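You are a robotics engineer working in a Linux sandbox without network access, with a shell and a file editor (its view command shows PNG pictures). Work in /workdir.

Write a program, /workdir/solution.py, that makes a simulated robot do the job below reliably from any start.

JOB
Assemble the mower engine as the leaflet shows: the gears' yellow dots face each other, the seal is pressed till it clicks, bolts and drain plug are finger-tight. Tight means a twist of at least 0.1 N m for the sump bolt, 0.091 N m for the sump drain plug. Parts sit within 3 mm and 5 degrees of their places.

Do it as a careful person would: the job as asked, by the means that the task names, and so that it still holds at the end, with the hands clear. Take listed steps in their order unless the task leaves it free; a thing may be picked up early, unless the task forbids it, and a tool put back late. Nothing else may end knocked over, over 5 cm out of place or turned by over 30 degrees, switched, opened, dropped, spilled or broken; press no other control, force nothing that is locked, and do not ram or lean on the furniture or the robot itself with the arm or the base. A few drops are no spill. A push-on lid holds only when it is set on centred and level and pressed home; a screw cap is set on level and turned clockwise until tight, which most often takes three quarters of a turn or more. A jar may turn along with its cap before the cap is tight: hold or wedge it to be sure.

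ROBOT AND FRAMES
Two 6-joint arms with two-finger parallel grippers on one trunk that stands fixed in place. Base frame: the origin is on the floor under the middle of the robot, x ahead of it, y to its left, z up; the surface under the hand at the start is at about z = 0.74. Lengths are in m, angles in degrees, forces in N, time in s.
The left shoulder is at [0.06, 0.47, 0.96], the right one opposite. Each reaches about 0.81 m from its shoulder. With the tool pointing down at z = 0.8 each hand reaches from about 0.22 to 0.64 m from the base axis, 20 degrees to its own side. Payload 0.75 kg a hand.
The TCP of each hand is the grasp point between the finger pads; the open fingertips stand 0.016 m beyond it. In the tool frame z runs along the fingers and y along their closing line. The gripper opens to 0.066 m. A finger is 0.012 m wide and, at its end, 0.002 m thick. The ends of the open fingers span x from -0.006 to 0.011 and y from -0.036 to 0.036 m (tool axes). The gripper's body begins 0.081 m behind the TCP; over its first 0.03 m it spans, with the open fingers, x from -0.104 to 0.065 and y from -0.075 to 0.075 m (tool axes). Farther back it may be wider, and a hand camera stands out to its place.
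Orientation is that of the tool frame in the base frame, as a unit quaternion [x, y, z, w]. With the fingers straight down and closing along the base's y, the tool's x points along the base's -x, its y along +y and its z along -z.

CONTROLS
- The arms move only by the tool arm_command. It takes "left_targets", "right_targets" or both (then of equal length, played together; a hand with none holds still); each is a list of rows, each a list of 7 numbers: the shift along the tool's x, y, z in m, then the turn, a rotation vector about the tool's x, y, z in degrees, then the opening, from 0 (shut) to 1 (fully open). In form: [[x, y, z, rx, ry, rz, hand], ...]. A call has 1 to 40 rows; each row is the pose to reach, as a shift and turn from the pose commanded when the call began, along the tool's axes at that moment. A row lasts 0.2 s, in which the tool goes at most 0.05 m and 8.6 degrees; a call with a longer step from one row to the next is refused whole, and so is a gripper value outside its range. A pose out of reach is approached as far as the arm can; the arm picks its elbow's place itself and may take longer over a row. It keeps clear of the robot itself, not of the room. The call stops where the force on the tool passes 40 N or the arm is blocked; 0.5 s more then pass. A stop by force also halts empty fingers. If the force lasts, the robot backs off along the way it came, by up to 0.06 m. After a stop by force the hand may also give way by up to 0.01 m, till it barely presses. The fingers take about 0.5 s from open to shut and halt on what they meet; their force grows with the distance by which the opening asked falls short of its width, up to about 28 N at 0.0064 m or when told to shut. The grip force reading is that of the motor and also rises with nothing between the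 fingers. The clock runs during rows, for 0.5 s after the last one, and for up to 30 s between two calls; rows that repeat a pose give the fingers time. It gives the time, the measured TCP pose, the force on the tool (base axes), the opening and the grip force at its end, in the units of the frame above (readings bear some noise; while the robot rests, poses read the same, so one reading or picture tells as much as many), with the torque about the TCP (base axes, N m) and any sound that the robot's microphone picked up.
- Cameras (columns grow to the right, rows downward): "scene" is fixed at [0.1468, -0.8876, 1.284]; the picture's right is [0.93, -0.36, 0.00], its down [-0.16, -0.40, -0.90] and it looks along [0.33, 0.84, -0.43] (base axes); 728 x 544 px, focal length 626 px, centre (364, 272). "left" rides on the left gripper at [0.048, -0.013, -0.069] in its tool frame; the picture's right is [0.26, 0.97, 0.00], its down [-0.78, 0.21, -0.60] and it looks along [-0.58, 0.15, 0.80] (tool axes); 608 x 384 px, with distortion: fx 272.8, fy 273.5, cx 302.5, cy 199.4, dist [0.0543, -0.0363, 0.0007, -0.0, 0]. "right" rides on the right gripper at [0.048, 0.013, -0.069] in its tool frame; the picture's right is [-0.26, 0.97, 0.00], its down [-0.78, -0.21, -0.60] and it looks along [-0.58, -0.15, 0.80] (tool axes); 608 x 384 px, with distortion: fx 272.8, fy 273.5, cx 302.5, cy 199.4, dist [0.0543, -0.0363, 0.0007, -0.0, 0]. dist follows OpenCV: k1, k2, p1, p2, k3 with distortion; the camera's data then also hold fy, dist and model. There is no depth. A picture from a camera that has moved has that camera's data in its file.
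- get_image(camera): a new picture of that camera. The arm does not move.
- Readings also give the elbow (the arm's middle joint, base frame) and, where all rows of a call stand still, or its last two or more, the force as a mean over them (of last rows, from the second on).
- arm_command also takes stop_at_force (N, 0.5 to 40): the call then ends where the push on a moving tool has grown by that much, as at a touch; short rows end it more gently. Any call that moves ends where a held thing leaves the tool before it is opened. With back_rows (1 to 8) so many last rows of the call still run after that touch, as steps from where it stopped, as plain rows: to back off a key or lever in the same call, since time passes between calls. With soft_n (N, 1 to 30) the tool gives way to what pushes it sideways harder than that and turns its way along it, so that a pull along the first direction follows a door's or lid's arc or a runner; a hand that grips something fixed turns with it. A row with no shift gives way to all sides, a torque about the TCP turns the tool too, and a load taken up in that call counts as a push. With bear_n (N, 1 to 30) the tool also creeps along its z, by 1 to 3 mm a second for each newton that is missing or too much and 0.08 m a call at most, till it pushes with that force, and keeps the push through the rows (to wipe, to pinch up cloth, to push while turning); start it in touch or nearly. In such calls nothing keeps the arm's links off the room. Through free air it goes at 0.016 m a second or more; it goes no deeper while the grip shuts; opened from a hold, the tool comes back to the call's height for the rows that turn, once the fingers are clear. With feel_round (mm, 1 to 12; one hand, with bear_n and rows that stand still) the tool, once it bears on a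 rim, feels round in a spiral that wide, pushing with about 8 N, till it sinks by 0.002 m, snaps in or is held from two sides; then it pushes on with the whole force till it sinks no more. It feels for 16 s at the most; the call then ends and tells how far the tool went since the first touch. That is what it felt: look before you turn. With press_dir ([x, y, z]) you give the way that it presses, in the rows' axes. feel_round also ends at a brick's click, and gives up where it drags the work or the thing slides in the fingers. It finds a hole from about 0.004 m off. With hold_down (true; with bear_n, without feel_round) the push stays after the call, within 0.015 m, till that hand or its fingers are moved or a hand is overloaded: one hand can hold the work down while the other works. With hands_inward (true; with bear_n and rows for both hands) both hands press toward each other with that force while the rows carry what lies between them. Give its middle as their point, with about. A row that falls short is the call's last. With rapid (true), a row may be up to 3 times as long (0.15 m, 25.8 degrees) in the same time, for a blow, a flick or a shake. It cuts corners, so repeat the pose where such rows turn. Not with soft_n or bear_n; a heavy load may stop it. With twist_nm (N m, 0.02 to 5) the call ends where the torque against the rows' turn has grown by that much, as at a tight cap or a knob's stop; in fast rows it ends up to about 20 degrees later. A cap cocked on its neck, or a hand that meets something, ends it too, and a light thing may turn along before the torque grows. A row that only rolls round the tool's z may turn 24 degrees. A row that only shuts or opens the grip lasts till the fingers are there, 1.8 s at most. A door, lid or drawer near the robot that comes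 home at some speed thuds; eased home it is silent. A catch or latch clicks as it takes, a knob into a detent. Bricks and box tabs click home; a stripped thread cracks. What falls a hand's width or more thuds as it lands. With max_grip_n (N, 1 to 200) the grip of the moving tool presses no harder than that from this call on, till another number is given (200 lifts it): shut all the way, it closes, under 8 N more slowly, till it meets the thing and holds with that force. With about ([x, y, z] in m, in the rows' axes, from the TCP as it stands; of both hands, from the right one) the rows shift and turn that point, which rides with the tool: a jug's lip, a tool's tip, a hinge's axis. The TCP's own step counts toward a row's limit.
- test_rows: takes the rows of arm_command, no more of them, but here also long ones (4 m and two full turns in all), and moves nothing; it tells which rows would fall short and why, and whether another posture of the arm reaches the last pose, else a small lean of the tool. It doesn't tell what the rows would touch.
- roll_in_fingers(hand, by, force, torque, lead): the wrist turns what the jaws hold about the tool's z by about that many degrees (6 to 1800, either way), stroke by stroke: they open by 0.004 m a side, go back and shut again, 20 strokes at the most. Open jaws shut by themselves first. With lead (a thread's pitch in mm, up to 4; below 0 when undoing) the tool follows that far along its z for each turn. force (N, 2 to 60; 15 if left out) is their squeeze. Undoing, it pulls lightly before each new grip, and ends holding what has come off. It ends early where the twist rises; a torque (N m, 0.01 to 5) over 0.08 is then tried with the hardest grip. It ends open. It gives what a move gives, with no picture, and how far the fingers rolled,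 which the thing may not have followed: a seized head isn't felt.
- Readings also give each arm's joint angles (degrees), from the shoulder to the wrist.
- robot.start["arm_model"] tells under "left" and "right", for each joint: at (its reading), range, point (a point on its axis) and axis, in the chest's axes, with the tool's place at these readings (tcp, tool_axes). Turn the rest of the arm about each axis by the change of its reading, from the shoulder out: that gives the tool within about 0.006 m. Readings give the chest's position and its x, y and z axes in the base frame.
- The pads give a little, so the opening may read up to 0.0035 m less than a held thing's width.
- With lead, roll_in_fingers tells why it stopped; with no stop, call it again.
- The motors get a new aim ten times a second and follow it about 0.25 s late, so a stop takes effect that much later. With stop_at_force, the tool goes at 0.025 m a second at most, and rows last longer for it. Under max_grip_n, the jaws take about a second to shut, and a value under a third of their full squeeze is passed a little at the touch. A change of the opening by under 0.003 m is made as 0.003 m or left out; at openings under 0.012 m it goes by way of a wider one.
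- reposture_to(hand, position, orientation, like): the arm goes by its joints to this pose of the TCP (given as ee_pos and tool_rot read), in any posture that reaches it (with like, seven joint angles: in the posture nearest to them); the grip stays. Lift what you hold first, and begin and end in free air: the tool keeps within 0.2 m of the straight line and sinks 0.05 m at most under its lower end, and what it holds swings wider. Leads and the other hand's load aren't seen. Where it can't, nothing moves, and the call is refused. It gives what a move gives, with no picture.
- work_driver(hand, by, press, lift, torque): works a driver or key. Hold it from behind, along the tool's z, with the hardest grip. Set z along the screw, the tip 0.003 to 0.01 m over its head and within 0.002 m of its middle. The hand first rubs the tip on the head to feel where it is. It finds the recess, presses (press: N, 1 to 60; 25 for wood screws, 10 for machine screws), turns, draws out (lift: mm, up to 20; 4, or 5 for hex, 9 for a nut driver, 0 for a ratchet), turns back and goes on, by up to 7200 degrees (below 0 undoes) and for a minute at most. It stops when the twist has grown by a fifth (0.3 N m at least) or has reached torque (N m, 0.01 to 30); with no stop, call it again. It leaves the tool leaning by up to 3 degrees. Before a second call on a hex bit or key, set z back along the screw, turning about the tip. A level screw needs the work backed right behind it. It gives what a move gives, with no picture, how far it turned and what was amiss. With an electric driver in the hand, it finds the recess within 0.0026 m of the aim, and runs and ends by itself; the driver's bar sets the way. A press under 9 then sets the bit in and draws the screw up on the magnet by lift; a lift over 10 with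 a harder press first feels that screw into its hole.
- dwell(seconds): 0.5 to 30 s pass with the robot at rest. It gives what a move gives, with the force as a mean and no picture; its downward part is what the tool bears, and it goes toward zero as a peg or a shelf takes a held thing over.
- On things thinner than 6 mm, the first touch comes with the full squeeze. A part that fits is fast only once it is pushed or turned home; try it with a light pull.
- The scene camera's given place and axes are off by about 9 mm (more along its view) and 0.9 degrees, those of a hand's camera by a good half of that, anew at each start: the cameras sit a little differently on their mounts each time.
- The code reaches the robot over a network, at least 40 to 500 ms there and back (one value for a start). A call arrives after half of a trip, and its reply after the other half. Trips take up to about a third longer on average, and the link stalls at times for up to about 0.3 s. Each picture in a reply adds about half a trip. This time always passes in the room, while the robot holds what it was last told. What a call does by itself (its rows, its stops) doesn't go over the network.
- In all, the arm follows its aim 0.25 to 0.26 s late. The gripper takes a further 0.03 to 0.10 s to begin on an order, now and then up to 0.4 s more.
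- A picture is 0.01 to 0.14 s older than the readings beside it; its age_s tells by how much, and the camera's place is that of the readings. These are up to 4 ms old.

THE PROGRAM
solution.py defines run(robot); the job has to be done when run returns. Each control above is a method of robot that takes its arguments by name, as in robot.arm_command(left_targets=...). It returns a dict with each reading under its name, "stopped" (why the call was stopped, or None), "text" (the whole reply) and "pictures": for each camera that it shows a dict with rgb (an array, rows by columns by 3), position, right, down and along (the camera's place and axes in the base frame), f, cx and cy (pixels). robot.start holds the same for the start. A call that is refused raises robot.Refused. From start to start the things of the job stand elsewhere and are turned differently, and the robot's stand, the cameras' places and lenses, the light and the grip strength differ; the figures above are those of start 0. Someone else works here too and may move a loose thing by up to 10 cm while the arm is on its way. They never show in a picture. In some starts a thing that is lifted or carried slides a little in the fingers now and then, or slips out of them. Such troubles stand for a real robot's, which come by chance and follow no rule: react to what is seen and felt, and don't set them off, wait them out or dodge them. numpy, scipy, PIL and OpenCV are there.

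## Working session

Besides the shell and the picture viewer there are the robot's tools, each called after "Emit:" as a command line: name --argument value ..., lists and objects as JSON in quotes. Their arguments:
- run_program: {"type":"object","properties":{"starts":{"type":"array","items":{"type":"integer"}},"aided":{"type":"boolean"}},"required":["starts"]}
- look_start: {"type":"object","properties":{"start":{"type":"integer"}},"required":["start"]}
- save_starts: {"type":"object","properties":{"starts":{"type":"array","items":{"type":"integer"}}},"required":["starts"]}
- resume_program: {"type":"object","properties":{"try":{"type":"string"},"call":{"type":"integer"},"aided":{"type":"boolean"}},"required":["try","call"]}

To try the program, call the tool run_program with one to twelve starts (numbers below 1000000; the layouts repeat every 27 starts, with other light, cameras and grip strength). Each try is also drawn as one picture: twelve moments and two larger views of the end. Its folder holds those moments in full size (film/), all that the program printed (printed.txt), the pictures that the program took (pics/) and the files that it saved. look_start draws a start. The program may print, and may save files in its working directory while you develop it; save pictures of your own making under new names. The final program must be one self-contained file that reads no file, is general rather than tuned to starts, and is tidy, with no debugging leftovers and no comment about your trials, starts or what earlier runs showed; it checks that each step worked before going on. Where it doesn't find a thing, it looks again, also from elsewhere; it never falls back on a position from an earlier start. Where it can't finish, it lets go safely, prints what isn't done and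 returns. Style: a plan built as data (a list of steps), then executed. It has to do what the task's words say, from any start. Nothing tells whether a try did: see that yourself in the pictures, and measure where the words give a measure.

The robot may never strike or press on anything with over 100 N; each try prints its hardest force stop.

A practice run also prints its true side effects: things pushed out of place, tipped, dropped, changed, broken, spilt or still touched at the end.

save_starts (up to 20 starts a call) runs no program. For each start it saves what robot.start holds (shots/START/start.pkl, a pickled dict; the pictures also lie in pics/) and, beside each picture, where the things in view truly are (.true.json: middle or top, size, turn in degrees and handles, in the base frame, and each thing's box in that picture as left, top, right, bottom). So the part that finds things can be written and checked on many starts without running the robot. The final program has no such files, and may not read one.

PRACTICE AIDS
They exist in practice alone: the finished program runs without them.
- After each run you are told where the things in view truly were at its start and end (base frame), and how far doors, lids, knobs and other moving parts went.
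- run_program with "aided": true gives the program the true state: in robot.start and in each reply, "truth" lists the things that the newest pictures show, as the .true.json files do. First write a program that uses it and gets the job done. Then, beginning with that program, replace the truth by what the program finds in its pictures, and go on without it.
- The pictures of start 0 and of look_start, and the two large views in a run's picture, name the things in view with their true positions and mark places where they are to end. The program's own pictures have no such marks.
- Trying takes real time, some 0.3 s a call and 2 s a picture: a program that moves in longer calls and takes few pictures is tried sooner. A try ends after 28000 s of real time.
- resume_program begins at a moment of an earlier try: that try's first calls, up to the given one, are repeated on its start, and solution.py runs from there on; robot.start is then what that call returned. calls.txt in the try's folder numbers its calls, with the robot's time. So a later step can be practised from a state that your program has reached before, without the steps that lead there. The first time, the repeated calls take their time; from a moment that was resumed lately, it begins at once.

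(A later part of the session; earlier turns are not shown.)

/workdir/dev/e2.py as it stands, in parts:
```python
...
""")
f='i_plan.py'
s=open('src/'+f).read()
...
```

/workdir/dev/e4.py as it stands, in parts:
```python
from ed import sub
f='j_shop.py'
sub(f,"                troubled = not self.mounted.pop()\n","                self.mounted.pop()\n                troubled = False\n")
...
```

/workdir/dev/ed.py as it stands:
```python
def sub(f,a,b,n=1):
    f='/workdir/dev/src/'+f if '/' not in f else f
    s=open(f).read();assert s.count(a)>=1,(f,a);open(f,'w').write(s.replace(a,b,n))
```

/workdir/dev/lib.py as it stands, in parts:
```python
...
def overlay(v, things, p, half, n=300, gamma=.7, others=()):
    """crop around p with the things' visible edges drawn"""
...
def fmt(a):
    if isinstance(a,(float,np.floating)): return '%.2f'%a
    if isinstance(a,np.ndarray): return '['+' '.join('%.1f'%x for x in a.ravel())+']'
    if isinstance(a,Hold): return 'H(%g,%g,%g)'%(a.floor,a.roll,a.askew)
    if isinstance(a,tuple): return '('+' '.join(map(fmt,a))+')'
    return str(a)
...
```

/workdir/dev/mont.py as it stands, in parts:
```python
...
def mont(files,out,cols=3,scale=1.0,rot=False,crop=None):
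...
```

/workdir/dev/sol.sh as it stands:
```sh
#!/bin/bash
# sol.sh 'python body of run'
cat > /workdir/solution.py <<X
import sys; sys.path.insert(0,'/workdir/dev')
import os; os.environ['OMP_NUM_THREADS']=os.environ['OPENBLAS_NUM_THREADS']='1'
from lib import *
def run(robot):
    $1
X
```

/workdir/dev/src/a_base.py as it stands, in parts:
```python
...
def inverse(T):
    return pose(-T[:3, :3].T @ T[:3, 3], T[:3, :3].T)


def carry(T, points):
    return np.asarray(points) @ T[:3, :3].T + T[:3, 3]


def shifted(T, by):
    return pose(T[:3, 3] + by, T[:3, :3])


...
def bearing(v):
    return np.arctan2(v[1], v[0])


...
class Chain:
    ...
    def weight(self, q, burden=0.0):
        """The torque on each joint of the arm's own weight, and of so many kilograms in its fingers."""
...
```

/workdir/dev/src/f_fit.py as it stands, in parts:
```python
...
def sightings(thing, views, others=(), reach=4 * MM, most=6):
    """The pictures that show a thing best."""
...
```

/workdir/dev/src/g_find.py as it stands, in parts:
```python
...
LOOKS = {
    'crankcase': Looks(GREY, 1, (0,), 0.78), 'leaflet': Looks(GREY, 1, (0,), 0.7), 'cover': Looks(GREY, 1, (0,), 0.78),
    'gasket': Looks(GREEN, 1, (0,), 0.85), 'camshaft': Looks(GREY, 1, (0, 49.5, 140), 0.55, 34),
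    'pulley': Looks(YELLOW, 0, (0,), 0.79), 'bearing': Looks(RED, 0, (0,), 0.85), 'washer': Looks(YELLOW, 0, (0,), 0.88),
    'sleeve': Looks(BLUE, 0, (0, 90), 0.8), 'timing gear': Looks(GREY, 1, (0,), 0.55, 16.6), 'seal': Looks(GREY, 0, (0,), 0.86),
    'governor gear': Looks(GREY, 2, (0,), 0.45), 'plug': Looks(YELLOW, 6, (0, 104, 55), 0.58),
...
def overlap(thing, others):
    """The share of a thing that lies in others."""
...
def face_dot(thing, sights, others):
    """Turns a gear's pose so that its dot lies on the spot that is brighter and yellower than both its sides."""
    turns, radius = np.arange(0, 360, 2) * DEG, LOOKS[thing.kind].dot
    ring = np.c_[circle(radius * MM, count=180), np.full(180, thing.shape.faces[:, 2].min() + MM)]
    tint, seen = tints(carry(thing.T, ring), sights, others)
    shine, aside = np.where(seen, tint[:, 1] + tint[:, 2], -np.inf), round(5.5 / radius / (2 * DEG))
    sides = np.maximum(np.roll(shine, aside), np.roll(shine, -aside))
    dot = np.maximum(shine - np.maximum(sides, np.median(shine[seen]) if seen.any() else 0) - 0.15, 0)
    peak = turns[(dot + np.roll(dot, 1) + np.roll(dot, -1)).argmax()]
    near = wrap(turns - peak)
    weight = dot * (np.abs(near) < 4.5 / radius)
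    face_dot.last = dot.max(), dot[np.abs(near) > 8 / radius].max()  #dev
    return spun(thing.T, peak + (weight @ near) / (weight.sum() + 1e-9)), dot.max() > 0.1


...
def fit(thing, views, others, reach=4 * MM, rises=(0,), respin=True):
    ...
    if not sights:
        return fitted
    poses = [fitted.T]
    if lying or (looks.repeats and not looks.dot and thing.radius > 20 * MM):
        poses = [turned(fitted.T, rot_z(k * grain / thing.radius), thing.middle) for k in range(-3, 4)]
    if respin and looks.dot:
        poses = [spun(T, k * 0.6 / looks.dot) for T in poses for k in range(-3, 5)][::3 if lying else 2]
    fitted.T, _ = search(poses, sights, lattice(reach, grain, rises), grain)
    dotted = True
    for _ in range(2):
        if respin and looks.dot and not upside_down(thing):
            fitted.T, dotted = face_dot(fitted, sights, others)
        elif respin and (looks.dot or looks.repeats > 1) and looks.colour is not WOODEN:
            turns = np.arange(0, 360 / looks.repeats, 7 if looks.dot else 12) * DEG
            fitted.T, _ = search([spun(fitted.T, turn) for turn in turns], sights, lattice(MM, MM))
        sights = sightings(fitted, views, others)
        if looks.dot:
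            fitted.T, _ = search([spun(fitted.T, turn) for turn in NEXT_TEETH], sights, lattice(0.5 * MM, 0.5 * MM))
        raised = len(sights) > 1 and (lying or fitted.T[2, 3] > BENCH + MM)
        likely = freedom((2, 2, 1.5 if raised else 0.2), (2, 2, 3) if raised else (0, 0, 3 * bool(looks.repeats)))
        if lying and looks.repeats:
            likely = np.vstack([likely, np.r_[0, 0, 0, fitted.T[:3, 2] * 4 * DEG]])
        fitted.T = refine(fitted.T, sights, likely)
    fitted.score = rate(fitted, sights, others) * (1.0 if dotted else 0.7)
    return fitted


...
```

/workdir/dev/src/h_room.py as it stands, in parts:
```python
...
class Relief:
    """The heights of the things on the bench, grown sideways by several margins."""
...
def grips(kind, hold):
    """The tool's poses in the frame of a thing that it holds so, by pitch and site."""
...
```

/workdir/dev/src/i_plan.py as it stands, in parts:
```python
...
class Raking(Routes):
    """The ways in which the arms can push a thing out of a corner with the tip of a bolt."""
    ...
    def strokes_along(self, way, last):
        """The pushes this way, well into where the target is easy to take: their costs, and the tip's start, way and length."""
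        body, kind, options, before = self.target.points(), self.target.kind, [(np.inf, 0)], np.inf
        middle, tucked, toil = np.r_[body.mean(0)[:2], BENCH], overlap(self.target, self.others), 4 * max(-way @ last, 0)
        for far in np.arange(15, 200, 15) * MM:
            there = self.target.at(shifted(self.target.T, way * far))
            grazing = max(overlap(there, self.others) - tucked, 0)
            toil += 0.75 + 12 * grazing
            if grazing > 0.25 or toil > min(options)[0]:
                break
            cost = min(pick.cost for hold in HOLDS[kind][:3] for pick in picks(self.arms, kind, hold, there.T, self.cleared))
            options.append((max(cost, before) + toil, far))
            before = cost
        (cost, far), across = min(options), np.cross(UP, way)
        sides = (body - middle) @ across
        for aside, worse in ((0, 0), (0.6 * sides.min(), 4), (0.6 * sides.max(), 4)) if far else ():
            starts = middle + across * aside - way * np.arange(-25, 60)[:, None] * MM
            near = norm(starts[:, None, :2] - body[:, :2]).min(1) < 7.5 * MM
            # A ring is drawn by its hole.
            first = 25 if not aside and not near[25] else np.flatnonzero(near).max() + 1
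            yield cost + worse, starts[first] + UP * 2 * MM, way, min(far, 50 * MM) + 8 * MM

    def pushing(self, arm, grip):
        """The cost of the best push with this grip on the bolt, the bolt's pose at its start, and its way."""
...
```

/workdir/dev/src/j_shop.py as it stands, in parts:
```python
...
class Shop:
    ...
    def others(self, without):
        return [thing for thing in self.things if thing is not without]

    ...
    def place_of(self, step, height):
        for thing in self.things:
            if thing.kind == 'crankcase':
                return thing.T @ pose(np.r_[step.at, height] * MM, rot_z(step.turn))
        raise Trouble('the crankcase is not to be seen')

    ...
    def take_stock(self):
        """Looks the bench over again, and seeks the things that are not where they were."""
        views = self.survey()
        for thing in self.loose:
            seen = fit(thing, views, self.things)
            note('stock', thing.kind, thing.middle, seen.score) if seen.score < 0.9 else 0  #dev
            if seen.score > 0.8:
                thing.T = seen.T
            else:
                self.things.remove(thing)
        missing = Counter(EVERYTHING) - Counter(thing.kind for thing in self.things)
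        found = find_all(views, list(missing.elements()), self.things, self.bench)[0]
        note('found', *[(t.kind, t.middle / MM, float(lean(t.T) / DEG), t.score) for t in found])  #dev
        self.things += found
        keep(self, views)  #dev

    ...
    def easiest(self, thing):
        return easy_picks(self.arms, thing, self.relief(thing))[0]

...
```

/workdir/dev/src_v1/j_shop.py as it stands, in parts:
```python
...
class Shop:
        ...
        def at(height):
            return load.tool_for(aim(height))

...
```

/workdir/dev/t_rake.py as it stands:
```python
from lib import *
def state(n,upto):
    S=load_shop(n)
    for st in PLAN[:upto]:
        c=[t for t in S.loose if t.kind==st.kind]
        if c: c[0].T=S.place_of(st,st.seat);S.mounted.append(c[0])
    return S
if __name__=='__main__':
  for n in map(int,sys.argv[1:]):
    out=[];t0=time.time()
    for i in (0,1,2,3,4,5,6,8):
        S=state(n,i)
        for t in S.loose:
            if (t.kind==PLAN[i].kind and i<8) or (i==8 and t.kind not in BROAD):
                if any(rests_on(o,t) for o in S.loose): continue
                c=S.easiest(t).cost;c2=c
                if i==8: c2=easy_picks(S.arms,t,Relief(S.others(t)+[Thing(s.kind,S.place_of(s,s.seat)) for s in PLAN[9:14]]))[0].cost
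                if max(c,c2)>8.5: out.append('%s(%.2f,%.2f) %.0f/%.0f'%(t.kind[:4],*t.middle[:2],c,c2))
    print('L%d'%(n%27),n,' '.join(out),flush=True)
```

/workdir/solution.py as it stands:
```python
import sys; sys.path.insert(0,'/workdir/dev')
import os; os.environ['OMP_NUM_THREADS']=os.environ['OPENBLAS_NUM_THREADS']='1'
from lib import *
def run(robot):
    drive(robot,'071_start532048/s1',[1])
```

```bash
cd /workdir/dev; export OMP_NUM_THREADS=1; ls ../data | grep '^s' | tr '\n' ' '; python - <<'E'
from ed import sub
sub('g_find.py','''so that its dot lies on the spot that is brighter and yellower than both its sides."""''','''so that its dot lies on the spot that is brighter and yellower than both its sides; also says by how much."""''')
sub('g_find.py',"(weight.sum() + 1e-9)), dot.max() > 0.1","(weight.sum() + 1e-9)), dot.max()")
sub('g_find.py',"    dotted = True\n","    shine = np.inf\n")
sub('g_find.py',"fitted.T, dotted = face_dot(fitted, sights, others)","fitted.T, shine = face_dot(fitted, sights, others)")
sub('g_find.py',"(1.0 if dotted else 0.7)","(1.0 if shine > 0.1 else 0.7)")
sub('j_shop.py',"""        thing.T = seen.T
        return proud
""","""        thing.T = seen.T
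        if LOOKS[step.kind].dot:
            # One tooth looks like the next, so a plain dot has the last word.
            T, shine = face_dot(seen, sightings(seen, views, others), others)
            if shine > 1.2 and abs(gap(seen.T, T)[5]) * LOOKS[step.kind].dot > 3:
                thing.T = T
        return proud
""")
E
cat > t_rake4.py <<'E'
from t_rake import *
n,i=int(sys.argv[1]),int(sys.argv[2]);kind=sys.argv[3]
S=state(n,i)
t=max([t for t in S.loose if t.kind.startswith(kind)],key=lambda t:S.easiest(t).cost)
print(t.kind,t.middle/MM,S.easiest(t).cost,'engine',S.place_of(PLAN[0],0)[:2,3]/MM,bearing(S.place_of(PLAN[4],0)[:,0])/DEG,'in engine',carry(inverse(S.place_of(PLAN[4],0)),t.middle)/MM)
b=min([o for o in S.loose if o.kind=='bolt' and o is not t],key=lambda b:S.easiest(b).cost)
R=Raking(S,b,t,np.zeros(3));all_=R.strokes
table=grips('bolt',R.hold)[:,0]
for s in all_[:14]:
    R.strokes=[s];out=[]
    for arm in S.arms:
        c=[(R.pushing(arm,g)[0],k) for k,g in enumerate(table) if k in (8,9,10,18,19,20)]
        c,k=min(c);out.append('%s %.1f pitch %d'%(arm.hand,c,(k-14)*10))
    graze=[overlap(t.at(shifted(t.T,s[2]*f*MM)),R.others) for f in (0,15,30,45,60)]
    print(fmt((s[0],s[1]/MM,s[2]*s[3]/MM)),*out,np.round(graze,2))
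E
python t_rake4.py 122 2 gov
```

```text
s0.pkl s1.pkl s108.pkl s109.pkl s11.pkl s118.pkl s12.pkl s122.pkl s123.pkl s128.pkl s129.pkl s134.pkl s14.pkl s19.pkl s2.pkl s28.pkl s29.pkl s3.pkl s30.pkl s31.pkl s32.pkl s33.pkl s34.pkl s35.pkl s37.pkl s4.pkl s40.pkl s42.pkl s43.pkl s44.pkl s45.pkl s47.pkl s48.pkl s49.pkl s5.pkl s50.pkl s51.pkl s52.pkl s6.pkl s7.pkl s8.pkl s9.pkl sequence.txt governor gear [604.77 110.8  749.41] inf engine [440.46 189.32] 1.1160085508188362 in engine [162.74 -81.7    9.58]
(14.98 [604.9 140.6 742.0] [-0.0 -58.0 0.0]) left 20.3 pitch 50 right inf pitch -60 [0. 0. 0. 0. 0.]
(15.07 [597.6 83.6 742.0] [15.0 56.0 0.0]) left 17.6 pitch 40 right inf pitch -60 [0.   0.   0.01 0.1  0.14]
(18.98 [591.8 135.6 742.0] [-0.0 -58.0 0.0]) left 27.3 pitch 40 right inf pitch -60 [0. 0. 0. 0. 0.]
(18.98 [618.2 136.6 742.0] [-0.0 -58.0 0.0]) left 22.2 pitch 50 right inf pitch -60 [0. 0. 0. 0. 0.]
(19.07 [610.5 81.1 742.0] [15.0 56.0 0.0]) left 21.5 pitch 50 right inf pitch -60 [0.   0.   0.01 0.1  0.14]
(19.07 [585.1 87.9 742.0] [15.0 56.0 0.0]) left 21.7 pitch 60 right inf pitch -60 [0.   0.   0.01 0.1  0.14]
```

```bash
cd /workdir/dev; export OMP_NUM_THREADS=1; python t_rake.py 108 118 123 128 122 44 9; for a in "108 8 bolt" "118 5 bear" "123 8 bolt" "123 8 seal" "128 6 dowel"; do python t_rake4.py $a | head -6 | cut -c1-150; done
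```

```text
L0 108 bolt(0.59,0.01) 11/inf
L10 118 bear(0.58,-0.04) inf/inf
L15 123 seal(0.58,0.08) inf/inf bolt(0.64,0.09) inf/inf bolt(0.61,0.00) 27/27
L20 128 dowe(0.57,0.21) inf/inf
L14 122 gove(0.60,0.11) inf/inf
L17 44 seal(0.60,0.00) inf/inf bolt(0.62,0.07) inf/inf
L9 9 bolt(0.55,0.07) 8/inf
bolt [590.97  12.85 746.22] 11.122523107890029 engine [448.35  80.08] -0.0736619595136231 in engine [142.71 -67.04   6.31]
(7.63 [606.6 40.5 742.0] [-15.0 -56.0 0.0]) left inf pitch -60 right inf pitch -60 [0. 0. 0. 0. 0.]
(8.02 [601.9 40.2 742.0] [-0.0 -58.0 0.0]) left inf pitch -60 right inf pitch -60 [0. 0. 0. 0. 0.]
(8.30 [610.9 38.7 742.0] [-26.5 -45.9 0.0]) left inf pitch -60 right 32.9 pitch 40 [0. 0. 0. 0. 0.]
(9.02 [598.0 37.6 742.0] [15.0 -56.0 0.0]) left inf pitch -60 right inf pitch -60 [0. 0. 0. 0. 0.]
(9.57 [614.6 35.9 742.0] [-26.9 -26.9 0.0]) left inf pitch -60 right 30.9 pitch 40 [0.   0.   0.   0.03 0.1 ]
bearing [576.68 -35.52 745.64] inf engine [446.81  82.9 ] 0.45333862912866213 in engine [ 128.93 -119.44    5.49]
(4.19 [576.6 -34.9 742.0] [13.7 -51.2 0.0]) left inf pitch -60 right 6.2 pitch 40 [0. 0. 0. 0. 0.]
(4.21 [576.6 -34.9 742.0] [-0.0 -53.0 0.0]) left inf pitch -60 right 6.2 pitch 40 [0.   0.   0.   0.   0.11]
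(4.30 [576.6 -34.9 742.0] [19.0 -32.9 0.0]) left inf pitch -60 right 6.3 pitch 40 [0. 0. 0. 0. 0.]
(4.75 [576.6 -34.9 742.0] [26.9 -26.9 0.0]) left inf pitch -60 right 6.9 pitch 40 [0.   0.   0.02 0.07 0.03]
(4.91 [576.6 -34.9 742.0] [-13.7 -51.2 0.0]) left inf pitch -60 right 6.9 pitch 40 [0.   0.   0.   0.01 0.23]
bolt [639.48  85.46 746.32] inf engine [444.45 137.55] 0.916711974138994 in engine [194.17 -55.2    6.23]
(8.44 [649.4 79.6 742.0] [-15.0 56.0 0.0]) left 14.6 pitch 40 right inf pitch -60 [0. 0. 0. 0. 0.]
(9.86 [644.0 59.9 742.0] [0.0 58.0 0.0]) left 16.8 pitch 50 right inf pitch -60 [0. 0. 0. 0. 0.]
(12.44 [652.0 87.5 742.0] [-15.0 56.0 0.0]) left 18.2 pitch 40 right inf pitch -60 [0. 0. 0. 0. 0.]
(12.44 [644.3 60.6 742.0] [-15.0 56.0 0.0]) left 19.4 pitch 50 right inf pitch -60 [0. 0. 0. 0. 0.]
(13.86 [647.4 71.9 742.0] [0.0 58.0 0.0]) left 21.1 pitch 50 right inf pitch -60 [0. 0. 0. 0. 0.]
seal [577.11  77.81 744.53] inf engine [444.45 137.55] 0.916711974138994 in engine [131.68 -61.85   4.44]
(9.85 [577.1 77.7 742.0] [-0.0 -58.0 0.0]) left 18.4 pitch 40 right 27.0 pitch 40 [0.   0.   0.   0.   0.02]
(10.40 [577.1 77.7 742.0] [-15.0 -56.0 0.0]) left 17.5 pitch 40 right 28.2 pitch 40 [0.   0.   0.   0.   0.04]
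(13.85 [566.9 100.7 742.0] [-0.0 -58.0 0.0]) left inf pitch -60 right inf pitch -60 [0.   0.   0.   0.   0.02]
(13.85 [587.3 100.7 742.0] [-0.0 -58.0 0.0]) left inf pitch -60 right inf pitch -60 [0.   0.   0.   0.   0.02]
(14.40 [572.8 102.7 742.0] [-15.0 -56.0 0.0]) left inf pitch -60 right inf pitch -60 [0.   0.   0.   0.   0.04]
dowel [566.8  211.57 750.02] inf engine [395.98 230.74] 0.14915846951958206 in engine [170.77 -19.62   9.35]
(2.63 [555.5 205.1 742.0] [45.9 26.5 0.0]) left inf pitch -60 right inf pitch -60 [0.   0.   0.   0.   0.19]
(2.89 [557.6 220.8 742.0] [37.5 -37.5 0.0]) left inf pitch -60 right inf pitch -60 [0. 0. 0. 0. 0.]
(3.09 [555.5 218.1 742.0] [45.9 -26.5 0.0]) left inf pitch -60 right inf pitch -60 [0.   0.   0.   0.   0.19]
(3.25 [554.2 208.2 742.0] [51.2 13.7 0.0]) left inf pitch -60 right inf pitch -60 [0.   0.   0.   0.   0.77]
(3.51 [553.8 211.6 742.0] [53.0 0.0 0.0]) left inf pitch -60 right inf pitch -60 [0.  0.  0.  0.  0.9]
```

```bash
cd /workdir/dev; export OMP_NUM_THREADS=1; python - <<'E'
from ed import sub
sub('i_plan.py',"toil += 0.75 + 12 * grazing","toil += 0.75 + 30 * grazing")
E
python t_rake4.py 122 2 gov | cut -c1-150; python t_rake4.py 44 8 bolt | cut -c1-150; python t_rake4.py 44 8 seal | cut -c1-150 | head -5; cat showlay.py | head -30; ls ../runs | grep 'start44$\|start17$\|start125$'
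```

```text
governor gear [604.77 110.8  749.41] inf engine [440.46 189.32] 1.1160085508188362 in engine [162.74 -81.7    9.58]
(14.98 [604.9 140.6 742.0] [-0.0 -58.0 0.0]) left 20.3 pitch 50 right inf pitch -60 [0. 0. 0. 0. 0.]
(18.98 [591.8 135.6 742.0] [-0.0 -58.0 0.0]) left 27.3 pitch 40 right inf pitch -60 [0. 0. 0. 0. 0.]
(18.98 [618.2 136.6 742.0] [-0.0 -58.0 0.0]) left 22.2 pitch 50 right inf pitch -60 [0. 0. 0. 0. 0.]
(20.91 [597.6 83.6 742.0] [15.0 56.0 0.0]) left 23.4 pitch 40 right inf pitch -60 [0.   0.   0.01 0.1  0.14]
(24.91 [610.5 81.1 742.0] [15.0 56.0 0.0]) left 27.3 pitch 50 right inf pitch -60 [0.   0.   0.01 0.1  0.14]
(24.91 [585.1 87.9 742.0] [15.0 56.0 0.0]) left 27.5 pitch 60 right inf pitch -60 [0.   0.   0.01 0.1  0.14]
bolt [622.87  68.45 746.33] inf engine [447.86  89.47] 1.0062260224662893 in engine [174.61 -24.09   5.91]
(14.48 [611.6 70.7 742.0] [15.0 -56.0 0.0]) left inf pitch -60 right inf pitch -60 [0.02 0.   0.   0.   0.  ]
(14.89 [611.0 37.8 742.0] [15.0 56.0 0.0]) left inf pitch -60 right inf pitch -60 [0.02 0.11 0.   0.   0.  ]
(18.45 [615.7 78.2 742.0] [-0.0 -58.0 0.0]) left inf pitch -60 right inf pitch -60 [0.02 0.   0.   0.15 0.15]
(18.48 [607.4 64.4 742.0] [15.0 -56.0 0.0]) left inf pitch -60 right inf pitch -60 [0.02 0.   0.   0.   0.  ]
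(18.48 [621.4 88.8 742.0] [15.0 -56.0 0.0]) left 40.3 pitch 40 right inf pitch -60 [0.02 0.   0.   0.   0.  ]
(18.89 [614.5 36.9 742.0] [15.0 56.0 0.0]) left inf pitch -60 right inf pitch -60 [0.02 0.11 0.   0.   0.  ]
(18.89 [607.7 39.7 742.0] [15.0 56.0 0.0]) left inf pitch -60 right inf pitch -60 [0.02 0.11 0.   0.   0.  ]
(21.25 [626.6 95.8 742.0] [-15.0 -56.0 0.0]) left 41.5 pitch 50 right inf pitch -60 [0.02 0.   0.02 0.18 0.13]
(22.37 [606.7 39.6 742.0] [29.0 50.2 0.0]) left inf pitch -60 right inf pitch -60 [0.02 0.   0.   0.   0.  ]
(22.41 [637.7 93.3 742.0] [-29.0 -50.2 0.0]) left 37.6 pitch 60 right inf pitch -60 [0.02 0.   0.01 0.19 0.21]
(22.45 [610.8 69.2 742.0] [-0.0 -58.0 0.0]) left inf pitch -60 right inf pitch -60 [0.02 0.   0.   0.15 0.15]
(22.45 [624.9 94.2 742.0] [-0.0 -58.0 0.0]) left 40.9 pitch 40 right inf pitch -60 [0.02 0.   0.   0.15 0.15]
(25.25 [619.8 85.1 742.0] [-15.0 -56.0 0.0]) left inf pitch -60 right inf pitch -60 [0.02 0.   0.02 0.18 0.13]
(25.25 [630.8 97.7 742.0] [-15.0 -56.0 0.0]) left 43.0 pitch 50 right inf pitch -60 [0.02 0.   0.02 0.18 0.13]
seal [597.18   2.05 744.02] inf engine [447.86  89.47] 1.0062260224662893 in engine [147.76 -90.02   3.6 ]
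(6.10 [597.2 2.0 742.0] [-0.0 -58.0 0.0]) left inf pitch -60 right 9.9 pitch 40 [0. 0. 0. 0. 0.]
(6.23 [597.2 2.0 742.0] [-15.0 -56.0 0.0]) left inf pitch -60 right 10.0 pitch 40 [0. 0. 0. 0. 0.]
(6.52 [597.2 2.0 742.0] [13.7 -51.2 0.0]) left inf pitch -60 right 10.3 pitch 40 [0. 0. 0. 0. 0.]
(7.36 [597.2 2.0 742.0] [26.5 -45.9 0.0]) left inf pitch -60 right 11.2 pitch 40 [0. 0. 0. 0. 0.]
from lib import *
ims=[]
for n in map(int,sys.argv[1:]):
    S=load_shop(n);H=Relief(S.things).maps[...,0];H=np.where(H>0,H-BENCH,0)
    im=np.full(H.shape+(3,),255,np.uint8);im[H>0]=cv2.applyColorMap(np.uint8(np.clip(H/.09,0,1)*255),cv2.COLORMAP_TURBO)[...,::-1][H>0]
    c=lambda p:tuple(int(x) for x in ((p[1]+.8)*1000,(p[0]-.1)*1000))
    for y in(.47,-.47):
        for r in(600,660,720): cv2.circle(im,c((.06,y)),r,(0,160,0) if y>0 else (160,0,160),1)
    cv2.polylines(im,[np.int32([c(p) for p in S.bench])],True,(0,0,0),1)
    im=np.ascontiguousarray(im[200:780,480:1280][::-1,::-1]);im=cv2.resize(im,None,fx=.55,fy=.55,interpolation=cv2.INTER_AREA)
    for t in S.loose:
        u=c(t.middle);cv2.putText(im,t.kind[:3],(int((1280-u[0])*.55)+7,int((780-u[1])*.55)),0,.33,(0,0,0))
    cv2.putText(im,'L%d'%(n%27),(3,14),0,.5,(255,0,0));ims.append(im)
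mont(ims,'/workdir/v/a.png',3)
054_start44
062_start44
063_start44
```

```bash
cd /workdir/dev; export OMP_NUM_THREADS=1; for r in 062_start44 063_start44; do echo $r; grep -v "haul\|bear \|stock\|measure\|recognise\|at grip\|shut" ../runs/$r/log.txt | cut -c1-190 | head -36; done; python - <<'E'
from t_rake import *
S=state(44,8)
t=max([t for t in S.loose if t.kind=='bolt'],key=lambda t:S.easiest(t).cost)
print(t.T[:3,3]/MM,t.T[:3,2])
ims=[overlay(s.view,[t]+[o for o in S.things if o.kind=='crankcase'],t.middle,.08,400) for s in sightings(t,S.views,S.others(t))[:3]]
H=Relief(S.things).maps[...,0];H=np.where(H>0,H-BENCH,0)
im=np.full(H.shape+(3,),255,np.uint8);im[H>0]=cv2.applyColorMap(np.uint8(np.clip(H/.09,0,1)*255),cv2.COLORMAP_TURBO)[...,::-1][H>0]
ims.append(np.ascontiguousarray(im[320:720,670:1070][::-1,::-1]))
mont(ims,'/workdir/v/a.png',4)
E
```

```text
062_start44
   4     9 ===== 0 room
   4     9 hemmed in (seal [597.2 2.1 744.0] inf) (bolt [622.9 68.4 746.3] inf)
   4     9 rake with 14.90 right 14.39 H(40.3,0,0)
  18    38 stroke of 12.38 [596.9 1.8 739.2] [19.0 -32.9 0.0] 11.08 50.00
  24    44 behind [0.7 0.2 -1.0 0.2 -0.2 -0.2] [3.8 2.8 -0.7] #5
  26    47 raked [2.2 -3.2 -0.8 0.1 0.3 -0.5] [7.6 6.3 -2.9] #6
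  44    86 sought [612.2 -23.9 744.0] (seal [610.0 -23.6 744.1] 0.00 0.83) #8
  44    86 now 4.91
  46    93 slid? 0.69 1.15 [-4.4 0.1 9.9 0.3 -12.8 0.0]
  48    97 down [-0.6 0.1 -0.2 0.2 0.3 0.1]
  51   102 hemmed in (bolt [622.9 68.4 746.3] inf)
  51   102 rake with 31.78 right 31.14 H(40.3,0,0)
  70   128 down [-1.1 -0.8 0.1 -0.2 0.1 -0.0]
  74   133 rake with 31.78 left 27.89 H(40.3,0,0)
  86   156 slid? 0.99 1.19 [2.9 -0.3 -2.1 -0.1 8.4 -0.4]
  88   158 slid? 1.03 1.25 [3.3 -0.5 -3.4 -0.1 8.1 -0.6]
  90   164 stroke of 29.36 [636.5 92.7 740.0] [-14.5 -25.1 0.0] 43.06 34.00
  96   170 behind [-0.8 0.3 -0.7 0.6 -0.1 -0.2] [10.7 -4.8 0.7] #20
  98   173 raked [-3.1 -5.3 -0.3 -0.1 0.2 -0.3] [2.0 0.5 2.6] #21
 114   208 sought [612.4 50.3 746.3] (bolt [608.7 51.8 745.9] 83.57 0.81) #23
 114   208 now inf
 114   208 rake with inf
 120   225 down [0.7 -0.5 0.2 0.1 -0.2 0.0]
 123   230 hemmed in (bolt [608.7 51.8 745.9] inf)
 123   230 rake with inf left inf H(40.3,0,0)
 123   230 ===== end (bolt [608.7 51.8 745.9] inf)
063_start44
   4     9 ===== 0 room
   4     9 hemmed in (seal [597.2 2.1 744.0] inf) (bolt [622.9 68.4 746.3] inf)
   4     9 rake with 14.91 now inf right 14.40 H(40.3,0,0)
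  17    36 stroke of 12.22 [596.8 1.6 739.5] [-0.0 -58.0 0.0] 17.65 42.00
  24    43 behind [-0.5 -0.1 -1.0 -0.3 0.2 0.0] [1.4 1.0 0.3] #5
  26    47 raked [0.5 -3.2 -0.9 -0.3 0.2 -0.1] [7.9 5.7 -2.6] #6
  44    87 sought [597.2 -47.9 744.0] (seal [597.1 -45.6 744.1] 0.00 0.88) #8
  48    97 down [0.8 -0.3 0.2 -0.0 -0.3 -0.1]
  51   102 hemmed in (bolt [622.9 68.4 746.3] inf)
  51   102 rake with 29.19 now inf right 28.48 H(40.3,0,0)
  66   129 down [-0.3 0.6 0.9 -0.1 0.1 -0.1]
  70   133 rake with 29.19 now inf left 25.31 H(40.3,0,0)
  91   173 down [1.0 -1.1 -0.4 -0.0 -0.5 0.0]
  95   178 rake with 29.19 now inf left 25.27 H(40.3,0,0)
 108   198 stroke of 21.35 [636.7 93.3 739.8] [-14.5 -25.1 0.0] 29.80 34.00
 114   205 behind [0.5 -1.1 -0.6 -0.8 0.4 -0.6] [-4.0 3.0 0.5] #25
 116   207 raked [-0.4 -2.7 -0.4 -0.4 0.3 -0.2] [-8.0 5.3 2.6] #26
 132   241 sought [612.4 50.3 746.3] (bolt [611.6 45.7 747.8] 81.17 0.99) #28
 132   241 rake with 41.42 now inf
 138   262 down [-0.7 -0.1 -0.3 -0.2 -0.1 0.1]
 142   267 rake with 41.42 now inf right 43.15 H(40.3,0,0)
 160   309 stroke of 31.32 [598.0 43.6 739.4] [15.0 -56.0 0.0] 29.97 50.00
 169   318 behind [-1.0 -0.2 -1.6 1.1 0.4 1.6] [0.0 0.0 3.1] #37
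 171   322 raked [1.2 -3.3 -1.5 -0.1 0.1 -0.4] [6.6 5.2 -3.6] #38
 189   362 sought [624.5 -2.6 747.8] (bolt [616.9 43.8 746.3] 82.71 0.95) #40
 189   362 rake with 34.22 now inf
 191   374 stroke of 28.59 [608.2 12.2 738.4] [7.5 28.0 0.0] 12.81 50.00
 199   382 behind [-0.6 0.4 -1.5 0.0 -0.0 0.2] [-0.9 -0.6 1.6] #42
 201   384 raked [-2.1 1.6 -2.0 -0.1 -0.1 0.2] [-7.9 -7.2 1.6] #43
 219   424 sought [622.4 64.1 746.3] (bolt [621.3 67.7 747.2] 80.58 0.75) #45
 219   424 rake with 44.55 now inf
 222   443 slid? 1.12 1.25 [-4.5 0.6 3.5 -1.4 -6.4 -0.7]
 234   456 down [5.3 -10.6 -26.6 -1.9 1.2 -0.9]
 238   461 rake with 44.55 now inf left 41.38 H(40.3,0,0)
 248   485 slid? 0.38 0.96 [-23.9 -0.9 27.1 0.8 -30.2 0.1]
 251   488 slid? 0.38 0.87 [-24.0 -1.1 27.2 1.3 -30.5 0.2]
[634.65  89.67 742.95] [-0.48 -0.87  0.14]
```

View /workdir/v/a.png

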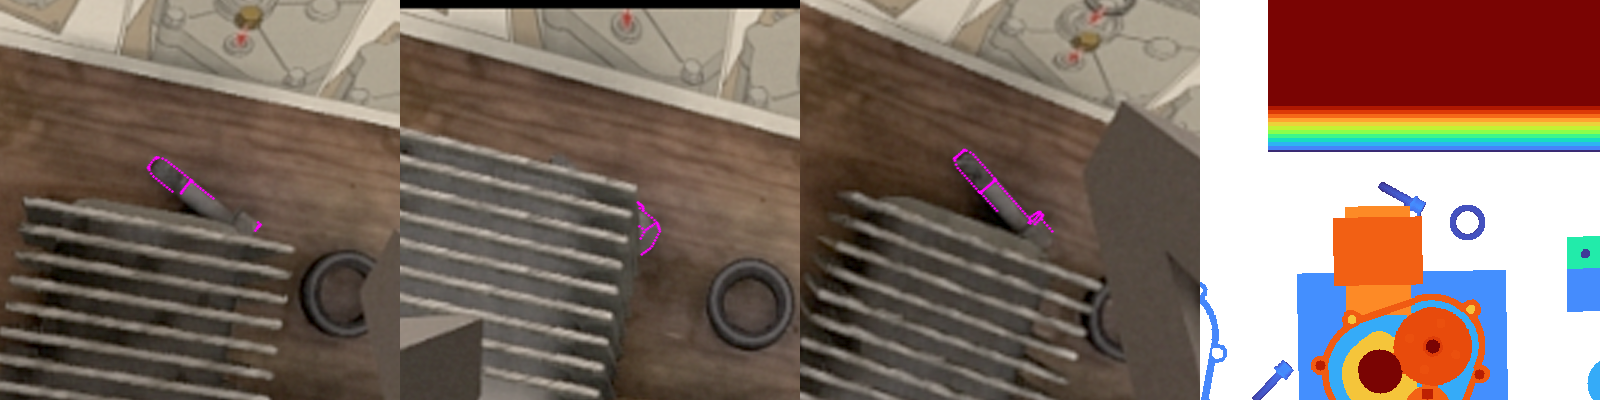

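```bash
cd /workdir; dev/sol.sh "LOG['cap']=260;drive(robot,None,[2] if start_number()==122 else [0,1])"
```

```text
(no output)
```

Emit:
run_program --starts '[122,9]'

```text
start 122: the program ran to its end; ended at 356 s after 195 calls; force stops 0; side effects: none; picture: runs/073_start122/film.png
truly, at the start (base frame, m): timing gear middle [0.354, -0.015, 0.747], turned -43.0 degrees; camshaft middle [0.529, -0.21, 0.783], turned -39.0 degrees; governor gear middle [0.608, 0.105, 0.749], turned -157.0 degrees; governor sleeve middle [0.301, -0.005, 0.749], turned -30.0 degrees; thrust washer middle [0.442, -0.018, 0.741], turned 10.0 degrees; ball bearing middle [0.41, -0.132, 0.746], turned 139.0 degrees; dowel pin middle [0.302, -0.243, 0.75], turned 70.0 degrees; dowel pin middle [0.337, -0.235, 0.75], turned -74.0 degrees; sump gasket middle [0.38, 0.432, 0.755], turned -102.0 degrees; sump cover middle [0.659, 0.446, 0.76], turned -140.0 degrees; drive pulley middle [0.413, -0.302, 0.751], turned 114.0 degrees; oil seal middle [0.615, -0.096, 0.744], turned 142.0 degrees; sump drain plug middle [0.3, -0.163, 0.75], turned -99.0 degrees; sump bolt middle [0.678, -0.284, 0.746], turned -75.0 degrees; sump bolt middle [0.367, -0.194, 0.746], turned -70.0 degrees; sump bolt middle [0.297, -0.078, 0.747], turned -80.0 degrees
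truly, at the end (base frame, m): timing gear middle [0.354, -0.015, 0.747], turned -43.0 degrees; camshaft middle [0.529, -0.21, 0.783], turned -39.0 degrees; governor gear middle [0.409, 0.137, 0.812], turned -119.0 degrees; governor sleeve middle [0.301, -0.005, 0.749], turned -30.0 degrees; thrust washer middle [0.386, -0.057, 0.741], turned 10.0 degrees; ball bearing middle [0.41, -0.132, 0.746], turned 139.0 degrees; dowel pin middle [0.302, -0.243, 0.75], turned 70.0 degrees; dowel pin middle [0.337, -0.235, 0.75], turned -74.0 degrees; sump gasket middle [0.38, 0.432, 0.755], turned -102.0 degrees; sump cover middle [0.659, 0.446, 0.76], turned -140.0 degrees; drive pulley middle [0.413, -0.302, 0.751], turned 114.0 degrees; oil seal middle [0.615, -0.096, 0.744], turned 142.0 degrees; sump drain plug middle [0.3, -0.163, 0.75], turned -99.0 degrees; sump bolt middle [0.678, -0.284, 0.746], turned -75.0 degrees; sump bolt middle [0.353, -0.091, 0.746], turned -167.0 degrees; sump bolt middle [0.297, -0.078, 0.747], turned -80.0 degrees
Trouble: the bolt is not in the fingers.

start 9: the program ran to its end; ended at 137 s after 79 calls; force stops 0; side effects: none; picture: runs/073_start9/film.png
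truly, at the start (base frame, m): timing gear middle [0.318, -0.11, 0.747], turned -114.0 degrees; camshaft middle [0.551, -0.264, 0.769], turned -72.0 degrees; governor gear middle [0.324, -0.218, 0.749], turned -23.0 degrees; governor sleeve middle [0.276, -0.367, 0.749], turned 100.0 degrees; thrust washer middle [0.441, -0.351, 0.741], turned 64.0 degrees; ball bearing middle [0.264, 0.228, 0.746], turned -122.0 degrees; dowel pin middle [0.42, -0.173, 0.75], turned -155.0 degrees; dowel pin middle [0.531, 0.019, 0.75], turned 159.0 degrees; sump gasket middle [0.348, 0.392, 0.755], turned -94.0 degrees; sump cover middle [0.623, 0.433, 0.76], turned 145.0 degrees; drive pulley middle [0.277, -0.305, 0.751], turned 172.0 degrees; oil seal middle [0.342, -0.353, 0.744], turned -94.0 degrees; sump drain plug middle [0.373, -0.15, 0.75], turned -161.0 degrees; sump bolt middle [0.555, 0.068, 0.747], turned -37.0 degrees; sump bolt middle [0.567, -0.146, 0.747], turned -119.0 degrees; sump bolt middle [0.267, -0.038, 0.747], turned 171.0 degrees
truly, at the end (base frame, m): timing gear middle [0.395, 0.135, 0.809], turned -65.0 degrees; camshaft middle [0.42, 0.082, 0.804], turned -64.0 degrees; governor gear middle [0.324, -0.218, 0.749], turned -23.0 degrees; thrust washer middle [0.441, -0.351, 0.741], turned 64.0 degrees; ball bearing middle [0.264, 0.228, 0.746], turned -122.0 degrees; dowel pin middle [0.42, -0.173, 0.75], turned -155.0 degrees; dowel pin middle [0.531, 0.019, 0.75], turned 159.0 degrees; sump gasket middle [0.348, 0.392, 0.755], turned -94.0 degrees; sump cover middle [0.623, 0.433, 0.76], turned 145.0 degrees; drive pulley middle [0.277, -0.305, 0.751], turned 172.0 degrees; oil seal middle [0.342, -0.353, 0.744], turned -94.0 degrees; sump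 drain plug middle [0.373, -0.15, 0.75], turned -161.0 degrees; sump bolt middle [0.555, 0.068, 0.747], turned -37.0 degrees; sump bolt middle [0.567, -0.146, 0.747], turned -119.0 degrees; sump bolt middle [0.267, -0.038, 0.747], turned 171.0 degrees; sump bolt middle [0.374, -0.048, 0.747], turned -20.0 degrees
```

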